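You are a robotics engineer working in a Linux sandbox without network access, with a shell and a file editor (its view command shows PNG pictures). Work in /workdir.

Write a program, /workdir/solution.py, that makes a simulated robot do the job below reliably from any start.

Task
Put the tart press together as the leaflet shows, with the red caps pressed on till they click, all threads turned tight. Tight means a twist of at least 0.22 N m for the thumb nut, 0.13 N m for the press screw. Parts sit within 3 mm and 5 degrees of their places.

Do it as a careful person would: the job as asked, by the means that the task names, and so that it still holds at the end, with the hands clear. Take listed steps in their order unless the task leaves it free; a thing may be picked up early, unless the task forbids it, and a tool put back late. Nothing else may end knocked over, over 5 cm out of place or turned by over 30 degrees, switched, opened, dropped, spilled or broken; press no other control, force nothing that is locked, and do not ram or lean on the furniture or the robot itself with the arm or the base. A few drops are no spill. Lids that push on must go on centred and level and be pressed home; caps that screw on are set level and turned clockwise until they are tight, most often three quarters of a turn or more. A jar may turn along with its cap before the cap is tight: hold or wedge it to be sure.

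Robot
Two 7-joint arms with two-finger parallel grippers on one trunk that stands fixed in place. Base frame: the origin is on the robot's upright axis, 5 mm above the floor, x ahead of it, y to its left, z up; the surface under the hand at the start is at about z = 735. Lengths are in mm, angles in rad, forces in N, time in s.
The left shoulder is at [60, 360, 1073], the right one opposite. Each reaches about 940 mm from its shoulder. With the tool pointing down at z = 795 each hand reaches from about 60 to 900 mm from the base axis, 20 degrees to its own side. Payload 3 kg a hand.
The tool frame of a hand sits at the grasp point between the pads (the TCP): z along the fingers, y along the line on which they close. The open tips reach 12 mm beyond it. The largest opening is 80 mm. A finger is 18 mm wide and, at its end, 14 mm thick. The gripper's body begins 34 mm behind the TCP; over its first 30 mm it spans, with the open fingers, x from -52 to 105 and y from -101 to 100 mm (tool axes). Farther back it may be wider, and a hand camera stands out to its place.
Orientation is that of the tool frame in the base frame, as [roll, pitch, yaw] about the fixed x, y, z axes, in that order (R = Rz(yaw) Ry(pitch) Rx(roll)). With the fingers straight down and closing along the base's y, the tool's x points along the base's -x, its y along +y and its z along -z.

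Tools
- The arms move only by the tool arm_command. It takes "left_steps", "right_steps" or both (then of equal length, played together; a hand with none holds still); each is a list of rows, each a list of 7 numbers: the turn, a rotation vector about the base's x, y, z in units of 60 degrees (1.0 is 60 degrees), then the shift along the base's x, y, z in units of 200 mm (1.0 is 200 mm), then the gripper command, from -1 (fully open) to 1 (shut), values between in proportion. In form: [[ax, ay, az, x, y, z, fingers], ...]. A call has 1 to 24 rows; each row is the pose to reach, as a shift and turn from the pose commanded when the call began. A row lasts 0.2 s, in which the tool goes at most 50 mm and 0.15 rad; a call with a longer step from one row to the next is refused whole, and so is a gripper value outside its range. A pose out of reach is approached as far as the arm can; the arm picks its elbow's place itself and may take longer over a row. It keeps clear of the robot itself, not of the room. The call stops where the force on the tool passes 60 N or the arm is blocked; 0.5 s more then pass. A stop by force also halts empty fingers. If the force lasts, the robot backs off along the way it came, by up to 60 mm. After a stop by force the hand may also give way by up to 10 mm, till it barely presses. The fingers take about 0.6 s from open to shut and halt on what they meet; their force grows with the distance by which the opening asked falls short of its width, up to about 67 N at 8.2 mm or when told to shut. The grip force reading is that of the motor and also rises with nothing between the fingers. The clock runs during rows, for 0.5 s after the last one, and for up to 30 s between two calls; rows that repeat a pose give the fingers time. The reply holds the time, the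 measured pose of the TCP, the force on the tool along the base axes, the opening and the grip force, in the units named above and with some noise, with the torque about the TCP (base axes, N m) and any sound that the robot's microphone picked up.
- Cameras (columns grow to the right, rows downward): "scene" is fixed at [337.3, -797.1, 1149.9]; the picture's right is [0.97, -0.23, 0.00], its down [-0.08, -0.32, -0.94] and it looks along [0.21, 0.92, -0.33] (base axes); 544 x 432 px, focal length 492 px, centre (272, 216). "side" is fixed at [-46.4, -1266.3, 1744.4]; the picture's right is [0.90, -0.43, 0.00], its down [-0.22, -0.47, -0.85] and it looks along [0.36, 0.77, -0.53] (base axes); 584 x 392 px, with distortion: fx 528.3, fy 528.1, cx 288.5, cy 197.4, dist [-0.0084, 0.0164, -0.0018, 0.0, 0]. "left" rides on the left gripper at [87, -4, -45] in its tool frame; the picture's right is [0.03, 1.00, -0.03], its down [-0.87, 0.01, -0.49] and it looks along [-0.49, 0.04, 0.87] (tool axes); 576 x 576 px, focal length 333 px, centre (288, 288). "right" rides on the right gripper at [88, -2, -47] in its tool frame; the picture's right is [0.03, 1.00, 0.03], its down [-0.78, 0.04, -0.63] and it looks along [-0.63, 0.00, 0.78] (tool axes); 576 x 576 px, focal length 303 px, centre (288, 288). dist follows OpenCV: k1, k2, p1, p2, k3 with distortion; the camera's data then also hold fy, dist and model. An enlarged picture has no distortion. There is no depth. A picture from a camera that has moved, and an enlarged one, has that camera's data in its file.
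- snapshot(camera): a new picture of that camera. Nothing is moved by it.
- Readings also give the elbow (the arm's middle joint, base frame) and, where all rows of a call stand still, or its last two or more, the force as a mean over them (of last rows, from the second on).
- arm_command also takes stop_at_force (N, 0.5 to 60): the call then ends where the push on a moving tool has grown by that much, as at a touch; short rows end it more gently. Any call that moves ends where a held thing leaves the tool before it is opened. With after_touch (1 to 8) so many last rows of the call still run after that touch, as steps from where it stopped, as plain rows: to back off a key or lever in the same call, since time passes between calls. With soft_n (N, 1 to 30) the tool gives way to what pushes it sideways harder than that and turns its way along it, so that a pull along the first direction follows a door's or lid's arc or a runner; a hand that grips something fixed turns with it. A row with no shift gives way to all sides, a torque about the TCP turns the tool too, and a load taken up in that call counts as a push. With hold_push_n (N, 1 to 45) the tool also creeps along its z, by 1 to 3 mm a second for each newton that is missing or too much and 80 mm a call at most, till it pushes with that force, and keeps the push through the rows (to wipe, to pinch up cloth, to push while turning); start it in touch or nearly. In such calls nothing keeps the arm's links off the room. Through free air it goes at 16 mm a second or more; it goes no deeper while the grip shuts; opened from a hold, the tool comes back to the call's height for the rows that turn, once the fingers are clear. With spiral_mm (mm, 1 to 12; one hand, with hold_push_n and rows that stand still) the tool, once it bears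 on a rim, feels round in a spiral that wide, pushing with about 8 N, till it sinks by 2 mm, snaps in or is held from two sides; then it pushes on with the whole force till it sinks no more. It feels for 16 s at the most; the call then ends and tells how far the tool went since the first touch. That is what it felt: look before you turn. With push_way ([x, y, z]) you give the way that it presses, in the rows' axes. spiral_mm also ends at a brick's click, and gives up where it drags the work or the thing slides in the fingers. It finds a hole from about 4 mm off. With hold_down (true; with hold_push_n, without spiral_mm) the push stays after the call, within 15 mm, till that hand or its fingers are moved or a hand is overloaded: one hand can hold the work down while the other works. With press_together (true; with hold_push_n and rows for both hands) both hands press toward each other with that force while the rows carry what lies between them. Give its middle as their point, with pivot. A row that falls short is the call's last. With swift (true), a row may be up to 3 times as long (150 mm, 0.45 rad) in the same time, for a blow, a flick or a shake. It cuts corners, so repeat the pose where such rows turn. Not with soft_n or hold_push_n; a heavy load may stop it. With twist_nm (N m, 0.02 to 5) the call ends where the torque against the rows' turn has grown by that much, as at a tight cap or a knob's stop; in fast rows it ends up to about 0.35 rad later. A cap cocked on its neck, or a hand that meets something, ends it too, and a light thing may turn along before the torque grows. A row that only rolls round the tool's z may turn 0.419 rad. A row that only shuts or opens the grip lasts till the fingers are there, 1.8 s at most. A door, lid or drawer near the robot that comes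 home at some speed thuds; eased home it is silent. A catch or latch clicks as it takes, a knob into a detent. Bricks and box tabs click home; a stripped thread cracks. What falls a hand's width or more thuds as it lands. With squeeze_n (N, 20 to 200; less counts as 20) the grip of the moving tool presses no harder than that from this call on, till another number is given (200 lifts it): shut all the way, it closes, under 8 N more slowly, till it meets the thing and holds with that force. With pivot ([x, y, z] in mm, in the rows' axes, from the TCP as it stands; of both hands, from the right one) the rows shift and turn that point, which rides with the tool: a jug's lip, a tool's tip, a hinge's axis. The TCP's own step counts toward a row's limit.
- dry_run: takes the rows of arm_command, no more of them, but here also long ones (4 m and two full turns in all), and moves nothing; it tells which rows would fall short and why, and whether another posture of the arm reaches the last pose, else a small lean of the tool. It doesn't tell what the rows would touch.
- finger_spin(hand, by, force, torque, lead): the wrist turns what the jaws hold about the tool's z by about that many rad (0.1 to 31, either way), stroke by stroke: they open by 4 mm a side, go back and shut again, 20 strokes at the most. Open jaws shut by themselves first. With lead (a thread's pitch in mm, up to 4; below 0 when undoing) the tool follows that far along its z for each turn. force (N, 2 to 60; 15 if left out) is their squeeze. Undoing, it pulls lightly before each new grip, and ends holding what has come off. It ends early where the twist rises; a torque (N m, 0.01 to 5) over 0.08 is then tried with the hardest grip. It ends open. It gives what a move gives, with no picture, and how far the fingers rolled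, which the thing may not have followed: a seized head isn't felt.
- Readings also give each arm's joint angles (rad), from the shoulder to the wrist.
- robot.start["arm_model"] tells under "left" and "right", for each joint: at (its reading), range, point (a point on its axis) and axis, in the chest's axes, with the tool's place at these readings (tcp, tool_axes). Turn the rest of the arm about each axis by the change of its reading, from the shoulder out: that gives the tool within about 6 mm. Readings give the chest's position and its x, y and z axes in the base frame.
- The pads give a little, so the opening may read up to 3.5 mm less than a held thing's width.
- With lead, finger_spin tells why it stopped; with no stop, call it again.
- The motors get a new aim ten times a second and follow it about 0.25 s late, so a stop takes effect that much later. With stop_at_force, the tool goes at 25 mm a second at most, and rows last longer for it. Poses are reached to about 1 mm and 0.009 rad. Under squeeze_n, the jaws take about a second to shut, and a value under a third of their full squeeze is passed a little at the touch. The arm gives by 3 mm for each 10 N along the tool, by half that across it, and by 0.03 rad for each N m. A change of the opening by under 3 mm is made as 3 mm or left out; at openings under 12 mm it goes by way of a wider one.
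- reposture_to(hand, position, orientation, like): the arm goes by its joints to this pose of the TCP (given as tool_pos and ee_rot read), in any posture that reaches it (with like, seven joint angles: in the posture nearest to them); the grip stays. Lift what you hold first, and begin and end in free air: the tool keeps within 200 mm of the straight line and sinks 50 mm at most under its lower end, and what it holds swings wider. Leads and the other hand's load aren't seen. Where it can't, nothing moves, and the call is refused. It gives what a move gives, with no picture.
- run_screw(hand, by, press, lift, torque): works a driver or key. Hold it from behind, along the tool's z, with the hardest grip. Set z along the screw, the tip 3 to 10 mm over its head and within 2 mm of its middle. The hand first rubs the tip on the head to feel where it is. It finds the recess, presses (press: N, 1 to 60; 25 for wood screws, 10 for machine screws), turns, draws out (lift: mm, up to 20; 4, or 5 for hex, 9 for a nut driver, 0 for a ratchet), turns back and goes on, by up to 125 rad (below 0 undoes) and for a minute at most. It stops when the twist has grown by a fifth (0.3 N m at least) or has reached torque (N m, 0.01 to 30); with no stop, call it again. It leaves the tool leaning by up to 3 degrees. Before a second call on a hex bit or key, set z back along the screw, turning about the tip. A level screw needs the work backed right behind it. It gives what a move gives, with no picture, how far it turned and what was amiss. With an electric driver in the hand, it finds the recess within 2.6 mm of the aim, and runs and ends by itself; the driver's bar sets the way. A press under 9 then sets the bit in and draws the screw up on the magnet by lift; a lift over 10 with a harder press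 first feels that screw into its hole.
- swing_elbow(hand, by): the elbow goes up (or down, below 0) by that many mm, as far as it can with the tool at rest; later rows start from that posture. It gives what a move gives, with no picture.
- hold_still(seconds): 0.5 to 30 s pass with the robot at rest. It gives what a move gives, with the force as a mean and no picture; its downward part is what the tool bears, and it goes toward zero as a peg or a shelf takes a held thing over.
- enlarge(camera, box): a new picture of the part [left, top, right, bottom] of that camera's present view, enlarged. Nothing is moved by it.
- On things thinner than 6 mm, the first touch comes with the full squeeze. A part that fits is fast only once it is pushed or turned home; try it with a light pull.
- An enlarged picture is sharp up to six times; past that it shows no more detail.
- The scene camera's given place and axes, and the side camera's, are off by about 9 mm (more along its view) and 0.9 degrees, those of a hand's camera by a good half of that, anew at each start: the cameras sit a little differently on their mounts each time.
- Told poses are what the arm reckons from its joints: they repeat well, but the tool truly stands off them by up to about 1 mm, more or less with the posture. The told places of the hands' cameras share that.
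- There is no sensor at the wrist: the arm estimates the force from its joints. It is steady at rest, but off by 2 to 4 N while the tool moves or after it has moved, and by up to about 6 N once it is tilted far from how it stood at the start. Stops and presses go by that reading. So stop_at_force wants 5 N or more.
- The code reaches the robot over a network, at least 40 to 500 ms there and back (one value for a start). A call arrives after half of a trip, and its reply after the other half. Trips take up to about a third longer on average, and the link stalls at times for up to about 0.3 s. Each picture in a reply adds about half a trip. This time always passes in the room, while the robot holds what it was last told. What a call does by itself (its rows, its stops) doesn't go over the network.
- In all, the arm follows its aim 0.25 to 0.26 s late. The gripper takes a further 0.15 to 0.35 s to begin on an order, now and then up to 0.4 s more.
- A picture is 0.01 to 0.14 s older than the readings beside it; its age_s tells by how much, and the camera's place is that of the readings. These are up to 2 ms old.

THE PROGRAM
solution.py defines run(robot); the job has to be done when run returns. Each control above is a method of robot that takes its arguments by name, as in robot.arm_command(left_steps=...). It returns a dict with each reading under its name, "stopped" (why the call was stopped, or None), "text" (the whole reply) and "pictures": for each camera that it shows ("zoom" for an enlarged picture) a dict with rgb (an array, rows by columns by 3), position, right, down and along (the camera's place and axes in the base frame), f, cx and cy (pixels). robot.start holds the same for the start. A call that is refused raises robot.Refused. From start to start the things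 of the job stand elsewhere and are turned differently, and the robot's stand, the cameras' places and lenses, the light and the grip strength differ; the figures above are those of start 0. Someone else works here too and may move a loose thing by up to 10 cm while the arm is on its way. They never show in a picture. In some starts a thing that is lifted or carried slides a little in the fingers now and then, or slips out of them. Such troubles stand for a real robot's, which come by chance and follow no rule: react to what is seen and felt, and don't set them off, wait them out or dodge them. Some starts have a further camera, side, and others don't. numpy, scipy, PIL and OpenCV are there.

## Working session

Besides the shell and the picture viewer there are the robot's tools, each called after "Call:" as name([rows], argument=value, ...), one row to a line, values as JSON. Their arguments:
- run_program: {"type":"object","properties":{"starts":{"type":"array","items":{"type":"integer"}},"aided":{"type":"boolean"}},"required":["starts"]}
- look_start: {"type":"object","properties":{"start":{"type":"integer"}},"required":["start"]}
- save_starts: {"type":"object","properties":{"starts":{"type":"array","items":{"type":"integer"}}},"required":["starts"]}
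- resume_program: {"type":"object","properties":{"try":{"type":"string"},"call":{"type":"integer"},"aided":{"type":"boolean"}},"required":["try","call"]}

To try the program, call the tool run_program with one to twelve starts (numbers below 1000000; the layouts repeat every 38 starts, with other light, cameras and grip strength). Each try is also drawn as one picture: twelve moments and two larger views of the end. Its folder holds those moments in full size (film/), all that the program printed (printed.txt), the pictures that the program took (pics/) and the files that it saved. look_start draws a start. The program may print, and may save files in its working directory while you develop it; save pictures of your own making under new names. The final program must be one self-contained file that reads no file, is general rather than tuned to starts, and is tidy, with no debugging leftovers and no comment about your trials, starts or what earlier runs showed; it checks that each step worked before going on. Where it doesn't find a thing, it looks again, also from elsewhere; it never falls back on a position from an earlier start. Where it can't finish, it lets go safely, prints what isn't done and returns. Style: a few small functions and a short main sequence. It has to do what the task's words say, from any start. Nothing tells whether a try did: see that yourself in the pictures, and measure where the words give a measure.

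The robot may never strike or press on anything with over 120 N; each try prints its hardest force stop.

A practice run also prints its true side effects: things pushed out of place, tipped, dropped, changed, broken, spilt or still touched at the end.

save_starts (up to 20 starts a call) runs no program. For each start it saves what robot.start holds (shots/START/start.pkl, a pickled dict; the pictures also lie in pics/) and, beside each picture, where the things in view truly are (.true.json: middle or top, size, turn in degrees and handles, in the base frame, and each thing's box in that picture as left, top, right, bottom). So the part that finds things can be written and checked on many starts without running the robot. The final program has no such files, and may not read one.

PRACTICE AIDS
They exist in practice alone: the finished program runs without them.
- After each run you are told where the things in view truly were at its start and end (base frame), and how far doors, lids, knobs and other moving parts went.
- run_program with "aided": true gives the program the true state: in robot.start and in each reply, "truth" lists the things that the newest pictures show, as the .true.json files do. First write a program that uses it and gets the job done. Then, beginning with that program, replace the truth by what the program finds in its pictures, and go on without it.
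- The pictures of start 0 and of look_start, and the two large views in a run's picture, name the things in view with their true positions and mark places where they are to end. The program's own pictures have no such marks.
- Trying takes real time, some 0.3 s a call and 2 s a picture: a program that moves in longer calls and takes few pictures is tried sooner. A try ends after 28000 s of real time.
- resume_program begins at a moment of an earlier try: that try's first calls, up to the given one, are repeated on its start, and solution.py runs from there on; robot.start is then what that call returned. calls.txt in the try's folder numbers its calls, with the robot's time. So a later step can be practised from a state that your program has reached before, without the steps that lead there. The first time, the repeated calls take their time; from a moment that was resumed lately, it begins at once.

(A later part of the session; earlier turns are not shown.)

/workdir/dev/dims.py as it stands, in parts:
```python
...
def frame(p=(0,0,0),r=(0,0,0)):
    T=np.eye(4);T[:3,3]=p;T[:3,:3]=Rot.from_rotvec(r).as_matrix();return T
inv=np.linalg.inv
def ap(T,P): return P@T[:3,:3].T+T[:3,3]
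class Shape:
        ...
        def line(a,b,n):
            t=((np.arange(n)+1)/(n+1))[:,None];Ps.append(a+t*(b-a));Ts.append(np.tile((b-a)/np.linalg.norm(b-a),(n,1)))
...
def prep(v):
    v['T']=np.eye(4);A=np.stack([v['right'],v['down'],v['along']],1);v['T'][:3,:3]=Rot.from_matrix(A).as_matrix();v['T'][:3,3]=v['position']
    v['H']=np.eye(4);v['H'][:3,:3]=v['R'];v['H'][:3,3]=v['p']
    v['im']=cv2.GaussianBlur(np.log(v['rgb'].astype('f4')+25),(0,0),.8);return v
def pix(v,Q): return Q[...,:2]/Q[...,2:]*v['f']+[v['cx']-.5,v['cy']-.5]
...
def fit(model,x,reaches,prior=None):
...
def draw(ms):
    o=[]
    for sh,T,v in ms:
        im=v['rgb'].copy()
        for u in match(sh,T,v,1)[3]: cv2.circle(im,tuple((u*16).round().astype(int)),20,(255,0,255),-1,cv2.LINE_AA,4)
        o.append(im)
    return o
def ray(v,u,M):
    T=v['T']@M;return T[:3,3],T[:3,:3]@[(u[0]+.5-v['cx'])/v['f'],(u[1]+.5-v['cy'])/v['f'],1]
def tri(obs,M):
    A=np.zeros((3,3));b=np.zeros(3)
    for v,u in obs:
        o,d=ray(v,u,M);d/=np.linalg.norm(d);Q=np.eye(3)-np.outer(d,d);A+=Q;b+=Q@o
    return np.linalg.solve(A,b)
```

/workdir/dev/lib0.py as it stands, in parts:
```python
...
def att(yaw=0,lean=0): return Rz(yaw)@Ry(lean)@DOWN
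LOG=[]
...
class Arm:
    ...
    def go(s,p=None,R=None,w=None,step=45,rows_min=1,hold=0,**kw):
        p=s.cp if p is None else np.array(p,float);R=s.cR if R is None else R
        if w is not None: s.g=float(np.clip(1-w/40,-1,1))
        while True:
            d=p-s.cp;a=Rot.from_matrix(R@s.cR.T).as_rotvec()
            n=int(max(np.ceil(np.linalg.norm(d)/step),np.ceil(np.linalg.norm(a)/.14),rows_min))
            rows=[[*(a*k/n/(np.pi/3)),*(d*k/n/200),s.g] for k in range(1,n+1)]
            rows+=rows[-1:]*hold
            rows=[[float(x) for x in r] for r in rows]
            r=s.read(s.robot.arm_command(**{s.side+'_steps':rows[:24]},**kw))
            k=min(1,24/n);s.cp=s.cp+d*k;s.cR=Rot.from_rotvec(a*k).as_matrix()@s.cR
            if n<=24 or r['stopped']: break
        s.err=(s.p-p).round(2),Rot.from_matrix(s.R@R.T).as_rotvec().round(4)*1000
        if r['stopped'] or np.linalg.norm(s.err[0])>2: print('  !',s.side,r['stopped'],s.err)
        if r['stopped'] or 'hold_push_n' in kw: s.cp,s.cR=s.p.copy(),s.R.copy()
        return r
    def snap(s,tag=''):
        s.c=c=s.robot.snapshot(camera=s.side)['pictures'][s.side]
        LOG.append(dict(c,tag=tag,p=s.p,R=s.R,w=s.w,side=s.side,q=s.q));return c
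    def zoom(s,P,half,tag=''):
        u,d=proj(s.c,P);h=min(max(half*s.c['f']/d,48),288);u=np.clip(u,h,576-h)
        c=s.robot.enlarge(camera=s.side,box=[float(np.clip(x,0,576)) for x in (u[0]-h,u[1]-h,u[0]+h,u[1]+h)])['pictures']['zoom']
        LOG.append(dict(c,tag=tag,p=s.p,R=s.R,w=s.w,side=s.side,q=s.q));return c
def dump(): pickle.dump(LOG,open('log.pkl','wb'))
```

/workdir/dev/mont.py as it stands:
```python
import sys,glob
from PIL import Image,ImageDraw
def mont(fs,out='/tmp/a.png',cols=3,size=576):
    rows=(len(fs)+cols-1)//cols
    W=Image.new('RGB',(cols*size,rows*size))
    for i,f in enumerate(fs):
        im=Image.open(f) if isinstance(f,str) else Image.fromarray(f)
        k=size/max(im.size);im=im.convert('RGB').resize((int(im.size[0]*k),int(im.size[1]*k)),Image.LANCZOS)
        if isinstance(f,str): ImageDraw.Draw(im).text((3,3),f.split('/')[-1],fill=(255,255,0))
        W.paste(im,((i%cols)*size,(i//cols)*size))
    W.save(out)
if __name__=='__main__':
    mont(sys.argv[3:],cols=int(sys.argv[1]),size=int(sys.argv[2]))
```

View /tmp/a.png

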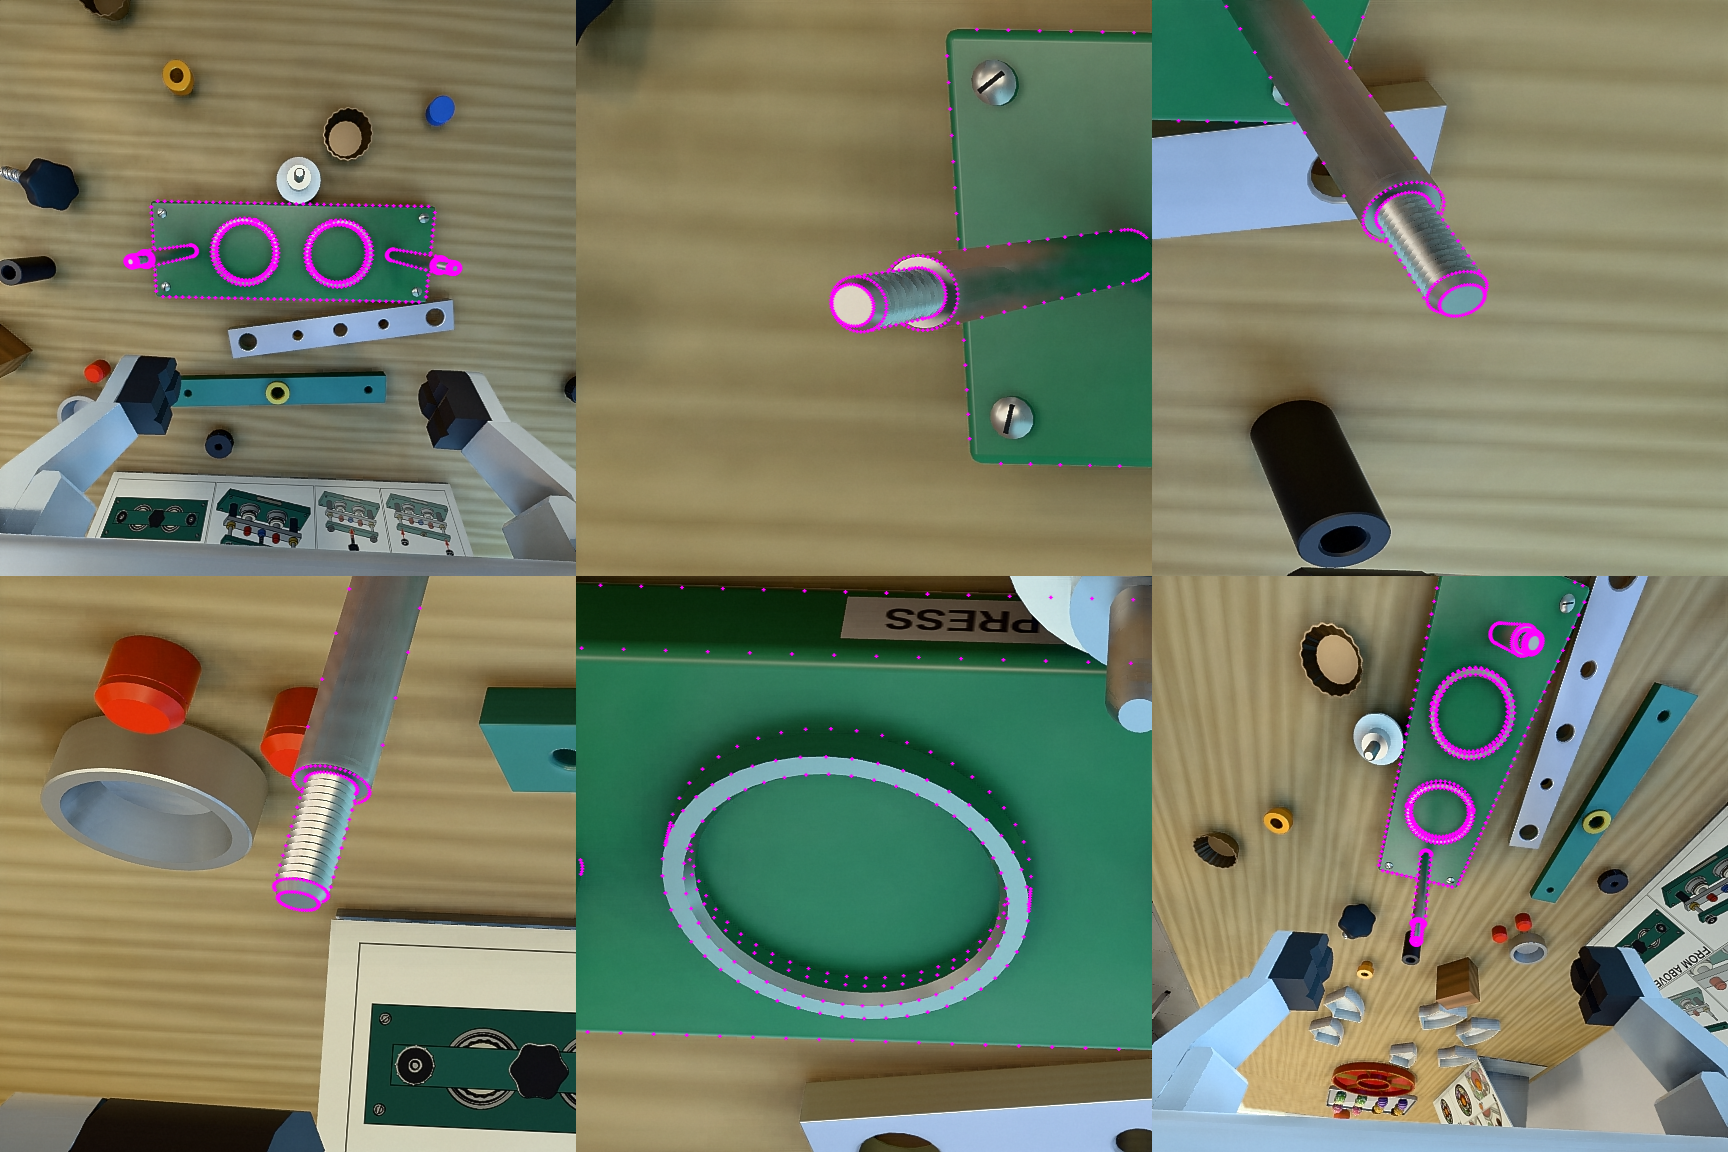

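```bash
cd /workdir/dev; cat > d3.py <<'E'
from dims import *
import warnings;warnings.simplefilter('ignore')
L=[prep(v) for v in pickle.load(open('../runs/006_start0/log.pkl','rb'))]
m=np.load('base0.npy');M=frame(m[:3],m[3:6]/1000);S=.9763
parts={
'tin':([374,-148],[36,38,40],[17.5,22.7,16.6,21.7,16.8,1],lambda d:[(d[0],0),(d[1],d[2]),(d[3],d[2]),(d[4],d[5])]),
'bush':([441,-84],[42,44,46],[8.8,10,12.6,19.6,6.5],lambda d:[(d[0],0),(d[0],d[1]),(d[2],d[1]),(d[2],d[3]),(d[4],d[3]),(d[4],0)]),
'sleeve':([620,-232],[54,56,58],[11.7,41.7,6.5],lambda d:[(d[0],0),(d[0],d[1]),(d[2],d[1]),(d[2],0)]),
'die':([780,-194],[60,62,21,66],[26.1,17.7,22,18,4],lambda d:[(d[0],0),(d[0],d[1]),(d[2],d[1]),(d[3],d[4])]),
'cap':([748,-146],[64,66,62],[10.2,13.7,7.6,16.7],lambda d:[(d[0],0),(d[0],d[1]),(d[2],d[3])]),
'nut':([809,-46],[68,70,31],[8,4,14.2,14.7,4.5],lambda d:[(d[0],0),(d[0],d[1]),(d[2],d[1]),(d[2],d[3]),(d[4],d[3]),(d[4],0)]),
'plunger':([523,28],[86,88,90],[15,20.4,15,10,32,4.3,52,2.5,55],lambda d:[(d[0],0),(d[1],d[2]),(d[3],d[2]),(d[3],d[4]),(d[5],d[4]),(d[5],d[6]),(d[7],d[8])]),
'pad':([456,153],[92,94,96],[6,7,11.2,15.7,10.2,16.7],lambda d:[(d[0],0),(d[0],d[1]),(d[2],d[1]),(d[2],d[3]),(d[4],d[5])]),
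}
ims=[]
for n,(xy,vs,d0,prof) in parts.items():
    def model(x):
        sh=Shape([(0,prof(x[3:]))]);return [(sh,inv(L[i]['T']@M)@frame(x[:3]),L[i]) for i in vs]
    x=np.r_[xy,735.5,d0]
    x=fit(model,x,[3,2],prior=np.r_[.02,.02,.02,np.full(len(d0),30)])
    x=fit(model,x,[1.5,1,.7,.5],prior=np.r_[.02,.02,.02,np.full(len(d0),.2)]);print(n,x[:3],np.round(np.array(prof(x[3:]))/S,2).tolist())
    ims+=draw(model(x)[1:3] if n in('plunger','die') else model(x)[2:3])
for n,xy,yaw,vs,d0 in(('bar',[668,79],101,[79,80,81,82,84,0,23],[116.5,15.8,11.2,97.6,9.5,44.6,5.3,7]),('bridge',[741,17],94,[72,73,74,75,77,0],[116.5,15.8,11.2,97.6,4.7,12,15,6.8])):
    def model(x):
        d=x[4:];h=lambda x,r,z=d[2]:(x,[(r,-.01),(r,z+.01)])
        box=[[(-d[0],-d[1],0),(d[0],d[1],d[2])]]
        sh=Shape([],box,[h(d[3],d[4]),h(-d[3],d[4]),h(d[5],d[6]),h(-d[5],d[6]),h(0,d[7])]) if n=='bar' else Shape([(0,[(d[5],d[2]),(d[5],d[6])])],box,[h(d[3],d[4]),h(-d[3],d[4]),h(0,d[7],d[6])])
        return [(sh,inv(L[i]['T']@M)@frame(x[:3],[0,0,np.radians(x[3])]),L[i]) for i in vs]
    x=np.r_[xy,735.5,yaw,d0]
    x=fit(model,x,[3,2,1.5,1,.7,.5]);print(n,x[:4],x[4:]/S)
    ims+=draw(model(x)[2:5])
mont(ims,cols=4,size=400)
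E
time python3 d3.py 2>&1 | grep -v Warn
```

```text
  res 0.653 452
  res 0.134 456
tin [ 374.42 -148.32  735.37] [[16.72, 0.0], [22.28, 16.26], [22.21, 16.26], [15.91, 2.13]]
  res 0.36 486
  res 0.109 483
bush [441.21 -84.6  735.28] [[8.52, 0.0], [8.52, 10.18], [12.72, 10.18], [12.72, 19.14], [6.18, 19.14], [6.18, 0.0]]
  res 0.313 419
  res 0.061 419
sleeve [ 620.08 -232.76  735.18] [[12.37, 0.0], [12.37, 41.72], [6.14, 41.72], [6.14, 0.0]]
  res 0.385 647
  res 0.1 635
die [ 779.66 -194.91  736.68] [[26.63, 0.0], [26.63, 16.74], [21.61, 16.74], [16.51, 4.63]]
  res 0.114 414
  res 0.061 418
cap [ 748.28 -146.27  735.68] [[10.41, 0.0], [10.41, 13.81], [7.6, 16.77]]
  res 0.356 455
  res 0.152 453
nut [809.22 -46.42 734.25] [[6.29, 0.0], [6.29, 6.03], [15.12, 6.03], [15.12, 15.91], [4.44, 15.91], [4.44, 0.0]]
  res 0.316 904
  res 0.092 833
plunger [523.38  26.9  735.44] [[14.99, 0.0], [21.48, 17.89], [10.44, 17.89], [10.44, 34.8], [4.73, 34.8], [4.73, 53.49], [2.86, 56.72]]
  res 0.184 470
  res 0.107 463
pad [456.3  152.63 735.88] [[6.43, 0.0], [6.43, 6.63], [11.4, 6.63], [11.4, 15.2], [10.49, 16.22]]
  res 0.072 1672
bar [668.49  78.77 735.94 100.78] [119.22  16.37   9.25 100.02   9.39  45.72   5.2    7.01]
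  res 0.087 1516
bridge [741.21  16.55 734.72  94.25] [118.88  16.04  11.1   99.74   4.19  13.2   14.3    6.99]
real	0m4.464s
user	0m5.443s
sys	0m0.454s
```

View /tmp/a.png

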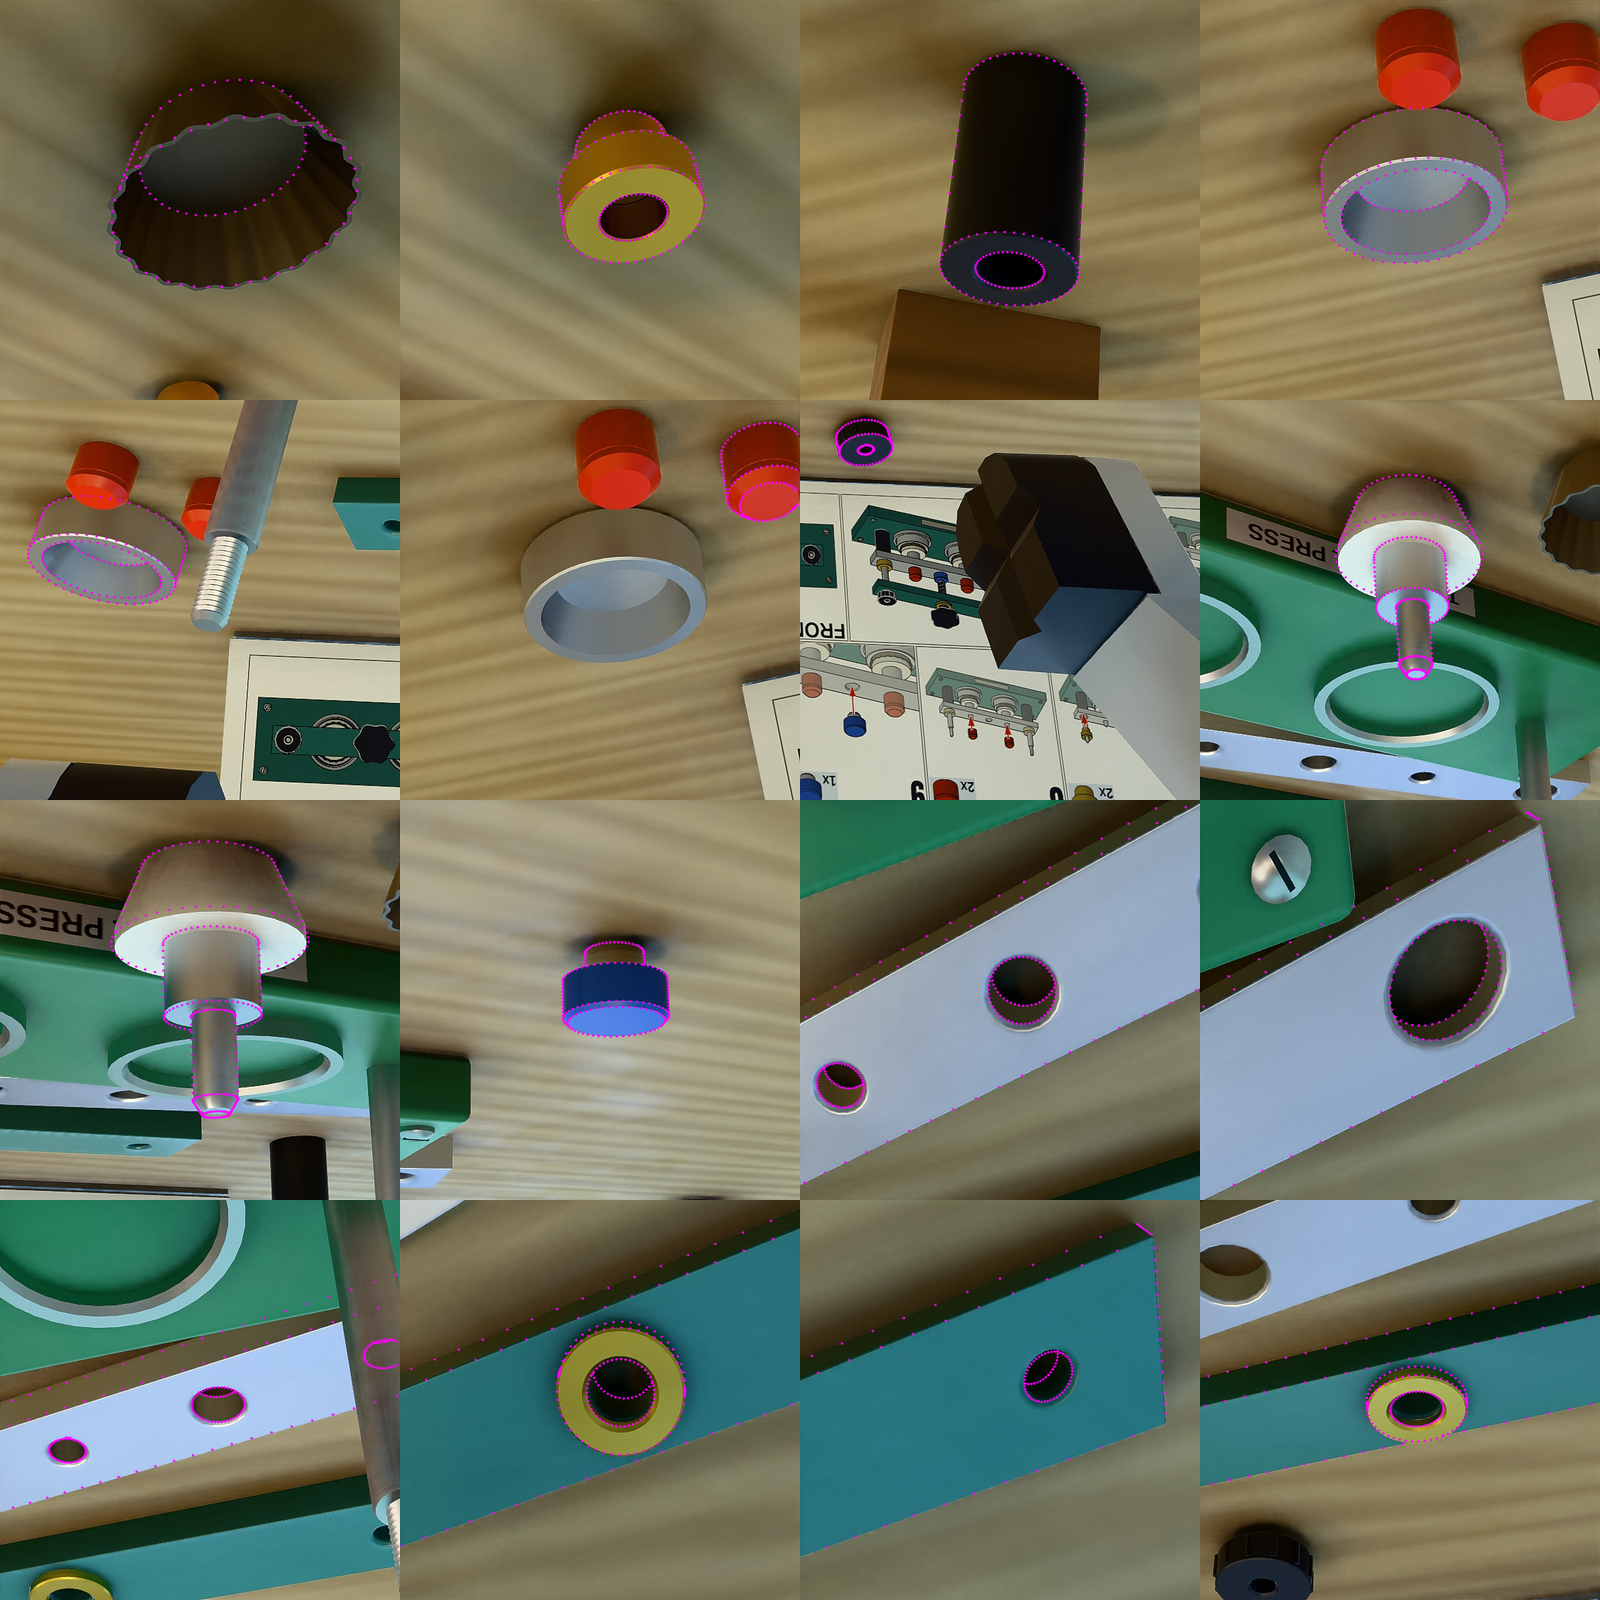

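```bash
cd /workdir/dev; cat > d4.py <<'E'
from dims import *
import warnings;warnings.simplefilter('ignore')
L=[prep(v) for v in pickle.load(open('../runs/006_start0/log.pkl','rb'))]
m=np.load('base0.npy');M=frame(m[:3],m[3:6]/1000);S=.9305;SS=np.diag([S,S,S,1])
parts={
'tin':([374.4,-148.3],[36,38,40,0,25],[17.5,24,18,22.8,16.5,2],lambda d:[(d[0],0),(d[1],d[2]),(d[3],d[2]),(d[4],d[5])]),
'bush':([441.2,-84.6],[42,44,46],[9,11,13.5,20.5,6.5],lambda d:[(d[0],0),(d[0],d[1]),(d[2],d[1]),(d[2],d[3]),(d[4],d[3]),(d[4],0)]),
'sleeve':([620,-232.7],[54,56,58],[13,44.5,6.5],lambda d:[(d[0],0),(d[0],d[1]),(d[2],d[1]),(d[2],0)]),
'die':([779.6,-194.9],[60,62,21,66],[28,19,22.7,17.5,5],lambda d:[(d[0],0),(d[0],d[1]),(d[2],d[1]),(d[3],d[4])]),
'cap':([748.3,-146.3],[64,66,62],[11,15,8,18],lambda d:[(d[0],0),(d[0],d[1]),(d[2],d[3])]),
'nut':([809.2,-46.4],[68,70,31],[9,5,15.3,16,4.5],lambda d:[(d[0],0),(d[0],d[1]),(d[2],d[1]),(d[2],d[3]),(d[4],d[3]),(d[4],0)]),
'plunger':([523.3,27.5],[86,88,90,0,23,25],[15.7,22,17,11,35,5,56,3,59],lambda d:[(d[0],0),(d[1],d[2]),(d[3],d[2]),(d[3],d[4]),(d[5],d[4]),(d[5],d[6]),(d[7],d[8])]),
'pad':([456.3,152.6],[92,94,96],[7,8,12,17,11,18],lambda d:[(d[0],0),(d[0],d[1]),(d[2],d[1]),(d[2],d[3]),(d[4],d[5])]),
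}
ims=[]
for n,(xy,vs,d0,prof) in parts.items():
    def model(x):
        sh=Shape([(0,prof(x[2:]))]);return [(sh,inv(L[i]['T']@M)@frame([*x[:2],734.7])@SS,L[i]) for i in vs]
    x=np.r_[xy,d0]
    x=fit(model,x,[1.5,1],prior=np.r_[.02,.02,np.full(len(d0),30)])
    x=fit(model,x,[1,.7,.5],prior=np.r_[.02,.02,np.full(len(d0),.2)]);print(n,x[:2],np.round(np.array(prof(x[2:])),2).tolist())
# pads: corners, by the mirror symmetry of the two fingers
for a,b,c in (((372,844-576),(920-576,836-576),(1383-1152,840-576)),((287,962-576),(975-576,961-576),(1384-1152,931-576)),((517,854-576),(776-576,832-576),(1279-1152,839-576)),((397,971-576),(865-576,963-576),(1304-1152,931-576)),((408,658-576),(876-576,646-576),(1304-1152,700-576)),((280,654-576),(1008-576,655-576),(1395-1152,707-576)),((478,665-576),(815-576,643-576),(1260-1152,698-576)),((303,798-576),(974-576,793-576),(1388-1152,800-576))):
    def res(P):
        return np.concatenate([pix(v,ap(inv(v['T']@M)@v['H'],np.array([P[0],sg*(P[1]+v['w']/2),P[2]])))-u for v,sg,u in((L[31],1,a),(L[32],-1,b),(L[34],-1,c))])
    r=least_squares(res,[0,0,0]);print(r.x,r.fun)
print([L[i]['w'] for i in(31,32,34)])
def onz(v,u,z):
    o,d=ray(v,u,M);return o+d*(z-o[2])/d[2]
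mont([L[i]['rgb'] for i in(48,50,52,47,20,30)])
E
time python3 d4.py 2>&1 | grep -v ' res '
```

```text
tin [ 374.45 -148.29] [[17.13, 0.0], [23.42, 17.76], [23.24, 17.76], [16.69, 2.92]]
bush [441.19 -84.6 ] [[8.48, 0.0], [8.48, 11.37], [13.36, 11.37], [13.36, 20.68], [6.51, 20.68], [6.51, 0.0]]
sleeve [ 620.1  -232.77] [[12.95, 0.0], [12.95, 44.28], [6.44, 44.28], [6.44, 0.0]]
die [ 779.66 -194.89] [[27.85, 0.0], [27.85, 19.81], [22.67, 19.81], [17.32, 6.97]]
cap [ 748.3  -146.26] [[10.91, 0.0], [10.91, 15.52], [7.98, 18.65]]
nut [809.29 -46.22] [[8.16, 0.0], [8.16, 5.74], [15.68, 5.74], [15.68, 16.02], [4.34, 16.02], [4.34, 0.0]]
plunger [523.66  26.93] [[15.16, 0.0], [22.29, 17.65], [10.94, 17.65], [10.94, 36.48], [4.92, 36.48], [4.92, 56.14], [3.05, 59.56]]
pad [456.28 152.63] [[7.03, 0.0], [7.03, 8.22], [11.95, 8.22], [11.95, 17.22], [10.99, 18.28]]
[ 8.56 -0.17 -5.19] [-1.62 -0.14 -2.21 -0.3   0.78  0.4 ]
[-8.31 -0.2  -5.45] [-1.93  0.21 -2.61 -0.14  0.95 -0.34]
[ 8.78  9.12 -5.56] [-1.73  0.29 -2.34  0.29  0.88 -1.02]
[-8.42  7.91 -5.79] [-2.05  1.92 -2.56 -1.97  0.96 -0.18]
[ 7.32  9.55 10.84] [-0.67 -0.01 -0.93  0.31  0.35 -0.5 ]
[ 6.55 -0.13 11.18] [-3.03  0.43 -4.08  0.12  1.52 -1.13]
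[ 8.51 13.72  9.8 ] [-3.38 -2.34 -4.84  1.65  1.7   0.49]
[2.32 0.03 1.95] [-0.76 -3.99 -1.29 -1.09  0.2   6.8 ]
[80.0, 80.0, 19.5]
real	0m2.809s
user	0m2.841s
sys	0m0.394s
```

View /tmp/a.png

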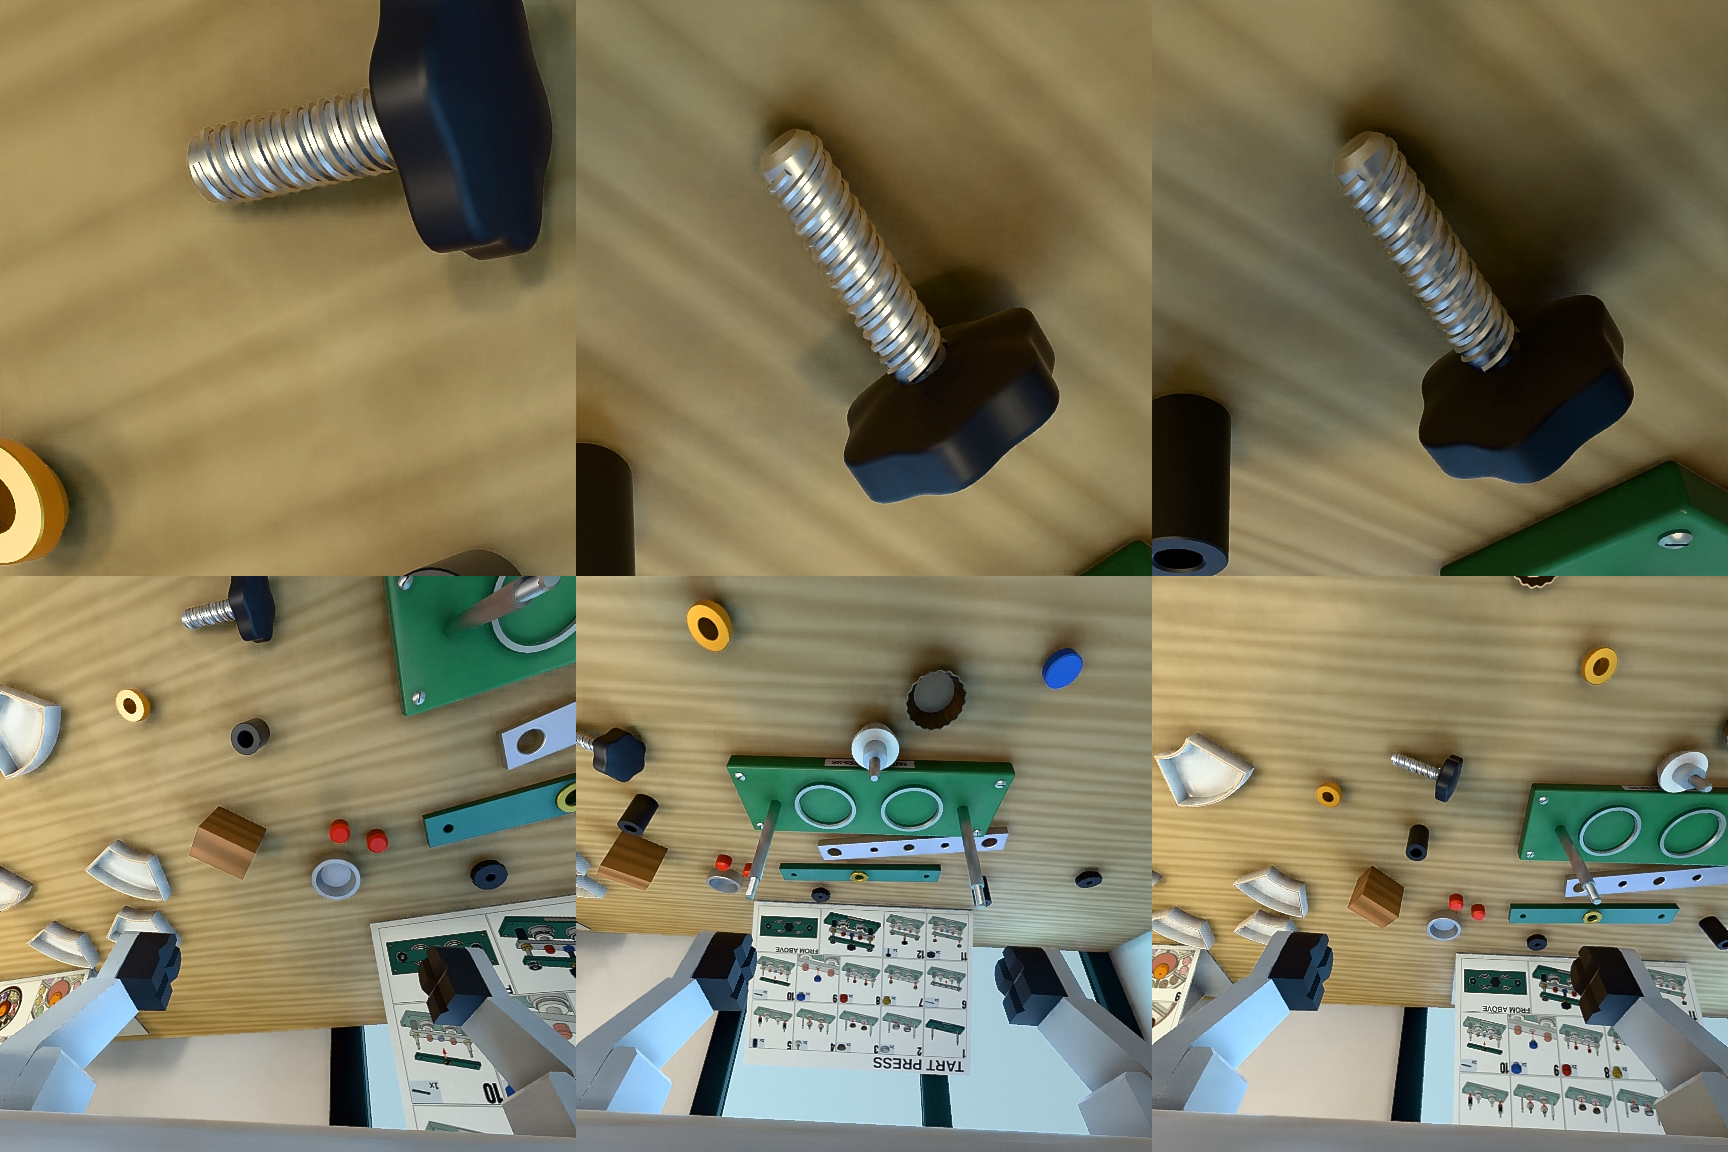

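```bash
cd /workdir/dev; cat > d5.py <<'E'
from dims import *
import warnings;warnings.simplefilter('ignore')
L=[prep(v) for v in pickle.load(open('../runs/006_start0/log.pkl','rb'))]
m=np.load('base0.npy');M=frame(m[:3],m[3:6]/1000);S=.9305;SS=np.diag([S,S,S,1])
tip=tri([(L[50],(780-576,146)),(L[52],(1353-1152,147)),(L[48],(190,170))],M);neck=tri([(L[50],(918-576,358)),(L[52],(1491-1152,345)),(L[30],(1440-1152,772-576))],M)
a=neck-tip;print(tip,neck,np.linalg.norm(a)/S)
def model(x):
    d=x[5:];sh=Shape([(0,[(d[0],0),(d[1],2.5),(d[1],d[2]),(d[3],d[2]),(d[3],d[4])])])
    T=frame(x[:3],[0,0,np.radians(x[3])])@frame(r=[0,np.radians(x[4]),0])@SS
    return [(sh,inv(L[i]['T']@M)@T,L[i]) for i in(48,50,52,47,20,30,0,25)]
x=np.r_[tip,np.degrees(np.arctan2(a[1],a[0])),np.degrees(np.arccos(a[2]/np.linalg.norm(a))),4.5,6.5,58,24,74]
x=fit(model,x,[3,3,2,2,2]);print(x)
mont(draw(model(x))[:3])
# leaflet
def onz(v,u,z):
    o,d=ray(v,u,M);return o+d*(z-o[2])/d[2]
A=onz(L[0],(116,473),737);B=onz(L[0],(450,484),737);print(A,B,np.linalg.norm(A-B))
print(tri([(L[0],(116,473)),(L[20],(756-576,901-576))],M),tri([(L[0],(450,484)),(L[20],(972-576,910-576))],M))
o,d=ray(L[20],(746-576,1062-576),M);o2,d2=ray(L[20],(970-576,1074-576),M);e=(B-A)/np.linalg.norm(B-A)
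print(o+d*((A-o)@e)/(d@e),o2+d2*((B-o2)@e)/(d2@e))
P=[tri([(L[47],a),(L[30],b)],M) for a,b in(((189,848-576),(1347-1152,904-576)),((242,878-576),(1387-1152,927-576)),((263,852-576),(1403-1152,914-576)),((207,818-576),(1361-1152,888-576)))]
print(P,np.linalg.norm(np.diff(P,axis=0),axis=1)/S)
E
python3 d5.py; cd ..; cat > dev/e1.py <<'E'
def run(robot):
  try:
    L,R=Arm(robot,'left'),Arm(robot,'right')
    L.go([480,330,1090],att(-1.57,-1.0),hold=3)
    for yaw,w in((0,80),(1.57,80),(1.57,20),(-1.2,20)):
        R.go([480,-200,1000],att(yaw),w=w,hold=5);L.snap();L.zoom(R.p+[0,0,100],150,'hand');LOG[-1].update(op=R.p,oR=R.R)
        L.zoom(R.p+[0,0,20],60,'hand');LOG[-1].update(op=R.p,oR=R.R)
  finally: dump()
E
sed -i "s/if r\['stopped'\] or 'hold_push_n' in kw:/if r['stopped'] or 'hold_push_n' in kw or np.linalg.norm(s.err[0])>4:/" dev/lib0.py; cat dev/lib0.py dev/e1.py > solution.py
```

```text
[ 526.8  -260.25  741.95] [ 538.13 -210.14  751.25] 56.10446076282551
  res 0.263 1224
[ 526.14 -259.37  740.12   76.7    75.43    2.94    5.23   57.08   23.19   73.52]
[ 861.32 -169.52  737.  ] [854.3 224.5 737. ] 394.08531830410436
[ 859.7  -168.36  738.72] [851.64 221.3  739.52]
[1007.2  -166.92  979.94] [1003.41  227.16  981.16]
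[array([ 694.76, -316.41,  789.19]), array([ 731.98, -271.65,  794.47]), array([ 716.98, -249.77,  782.26]), array([ 675.64, -296.43,  777.2 ])] [62.81 31.39 67.22]
```

Call:
run_program(starts=[0], aided=true)

```text
start 0: the program ran to its end; ended at 27 s after 17 calls; force stops 0; side effects: none; picture: runs/007_start0/film.png
truly, at the start (base frame, mm): press die middle [605.0, 419.0, 744.0], turned -105.0 degrees; fluted tart tin middle [374.0, -148.0, 743.0], turned -85.0 degrees; press plunger middle [523.0, 28.0, 762.0], turned -65.0 degrees; stop sleeve middle [620.0, -232.0, 756.0], turned -159.0 degrees; guide bush middle [441.0, -84.0, 744.0], turned 46.0 degrees; press die middle [780.0, -194.0, 744.0], turned -137.0 degrees; fluted tart tin middle [481.0, 70.0, 743.0], turned -95.0 degrees; press plunger middle [466.0, 390.0, 762.0], turned -29.0 degrees; stop sleeve middle [751.0, 198.0, 756.0], turned -109.0 degrees; guide bush middle [568.0, -328.0, 744.0], turned -138.0 degrees; ram bar middle [668.0, 79.0, 740.0], turned -79.0 degrees; thrust pad middle [456.0, 153.0, 743.0], turned 27.0 degrees; press bridge middle [741.0, 17.0, 742.0], turned -86.0 degrees; plunger cap middle [729.0, -179.0, 743.0], turned -91.0 degrees; thumb nut middle [809.0, -46.0, 742.0], turned 1.0 degrees; plunger cap middle [748.0, -146.0, 743.0], turned -89.0 degrees
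truly, at the end (base frame, mm): press die middle [605.0, 419.0, 744.0], turned -105.0 degrees; fluted tart tin middle [374.0, -148.0, 743.0], turned -85.0 degrees; press plunger middle [523.0, 28.0, 762.0], turned -65.0 degrees; stop sleeve middle [620.0, -232.0, 756.0], turned -159.0 degrees; guide bush middle [441.0, -84.0, 744.0], turned 46.0 degrees; press die middle [780.0, -194.0, 744.0], turned -137.0 degrees; fluted tart tin middle [481.0, 70.0, 743.0], turned -95.0 degrees; press plunger middle [466.0, 390.0, 762.0], turned -29.0 degrees; stop sleeve middle [751.0, 198.0, 756.0], turned -109.0 degrees; guide bush middle [568.0, -328.0, 744.0], turned -138.0 degrees; ram bar middle [668.0, 79.0, 740.0], turned -79.0 degrees; thrust pad middle [456.0, 153.0, 743.0], turned 27.0 degrees; press bridge middle [741.0, 17.0, 742.0], turned -86.0 degrees; plunger cap middle [729.0, -179.0, 743.0], turned -91.0 degrees; thumb nut middle [809.0, -46.0, 742.0], turned 1.0 degrees; plunger cap middle [748.0, -146.0, 743.0], turned -89.0 degrees
  ! left stopped in row 10 (left hand): the arm was blocked (forearm on something outside); the commanded pose is now the measured one (array([-15.3, -16.3,  11.1]), array([285.9, 287.2, 518.5]))
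```

```bash
cd /workdir/dev; cat > d6.py <<'E'
from dims import *
import glob
L=[prep(v) for v in pickle.load(open(sorted(glob.glob('../runs/*'))[-1]+'/log.pkl','rb')) if v['tag']=='hand']
ims=[]
for v,ax,half,z0 in((L[0],0,150,-100),(L[1],0,60,-20),(L[2],1,150,-100),(L[5],1,60,-20)):
    a,z=np.meshgrid(np.linspace(-half,half,721),z0+np.linspace(-half,half,721));P=np.zeros(a.shape+(3,));P[...,ax]=a;P[...,2]=z
    u=pix(v,ap(inv(v['T']),P@v['oR'].T+v['op'])).astype('f4');im=cv2.remap(v['rgb'],u,None,cv2.INTER_CUBIC);o=im.copy()
    st=20 if half>100 else 10
    for k in range(-300,300,st):
        c=int((k+half)/half*360);cv2.line(o,(c,0),(c,720),(255,0,0));cv2.putText(im,str(k),(c-12,715),0,.4,(255,0,0))
        c=int((k-z0+half)/half*360);cv2.line(o,(0,c),(720,c),(255,0,0));cv2.putText(im,str(k),(0,c),0,.4,(255,0,0))
    ims.append(cv2.addWeighted(im,.75,o,.25,0))
mont(ims,cols=2,size=721)
E
python3 d6.py
```

```text
(no output)
```

View /tmp/a.png

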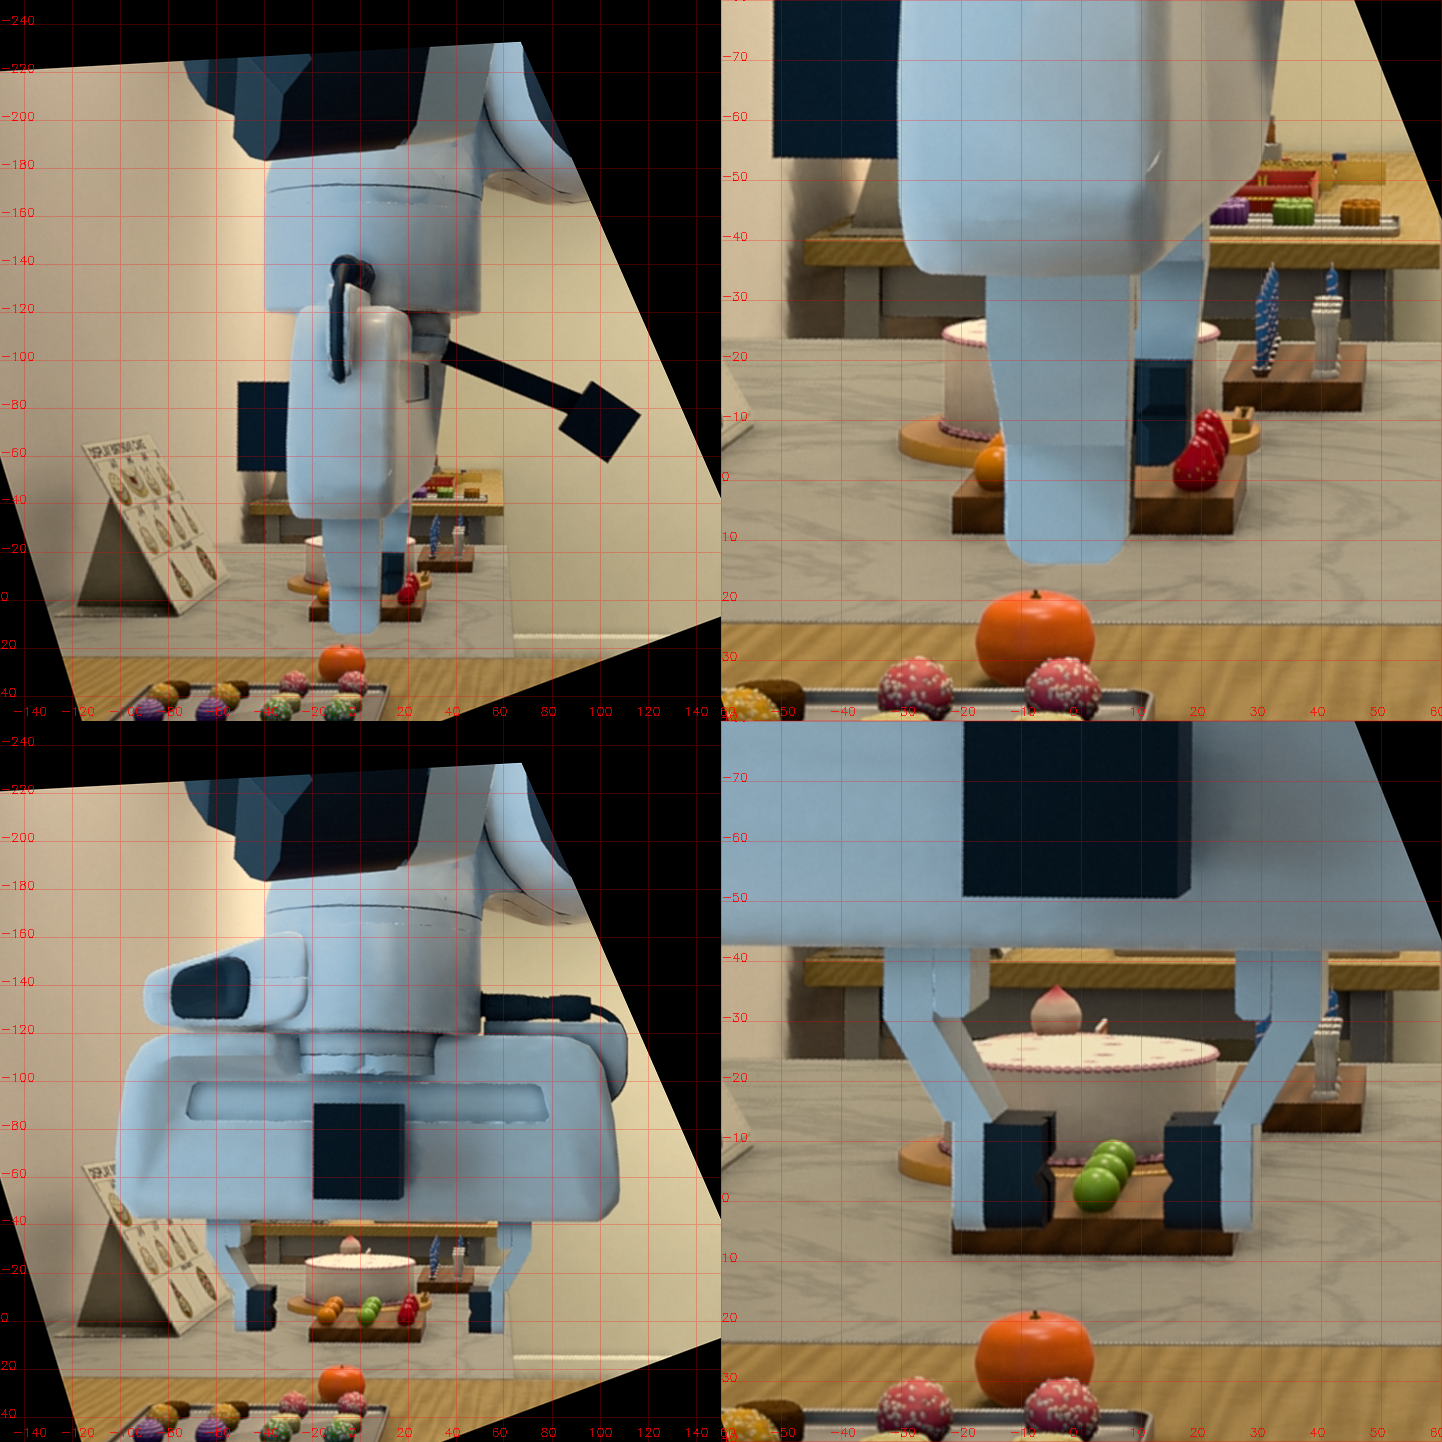

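```bash
cd /workdir
cat > dev/e1.py <<'E'
def run(robot):
    L,R=Arm(robot,'left'),Arm(robot,'right')
    L.go([330,340,1100],att(0))
    for A,s in((R,-1),(L,1)):
        for x,y,yaw in ((560,300,0),(760,300,0),(740,50,0),(560,50,0),(600,50,1.57),(360,50,0),(360,320,0)):
            A.go([x,s*y,1080],att(-s*yaw),hold=3);A.snap('survey')
        A.zoom(A.p,60,'fingers')
    LOG.append(robot.start['truth'])
    dump()
E
cat dev/lib0.py dev/e1.py > solution.py
```

```text
(no output)
```

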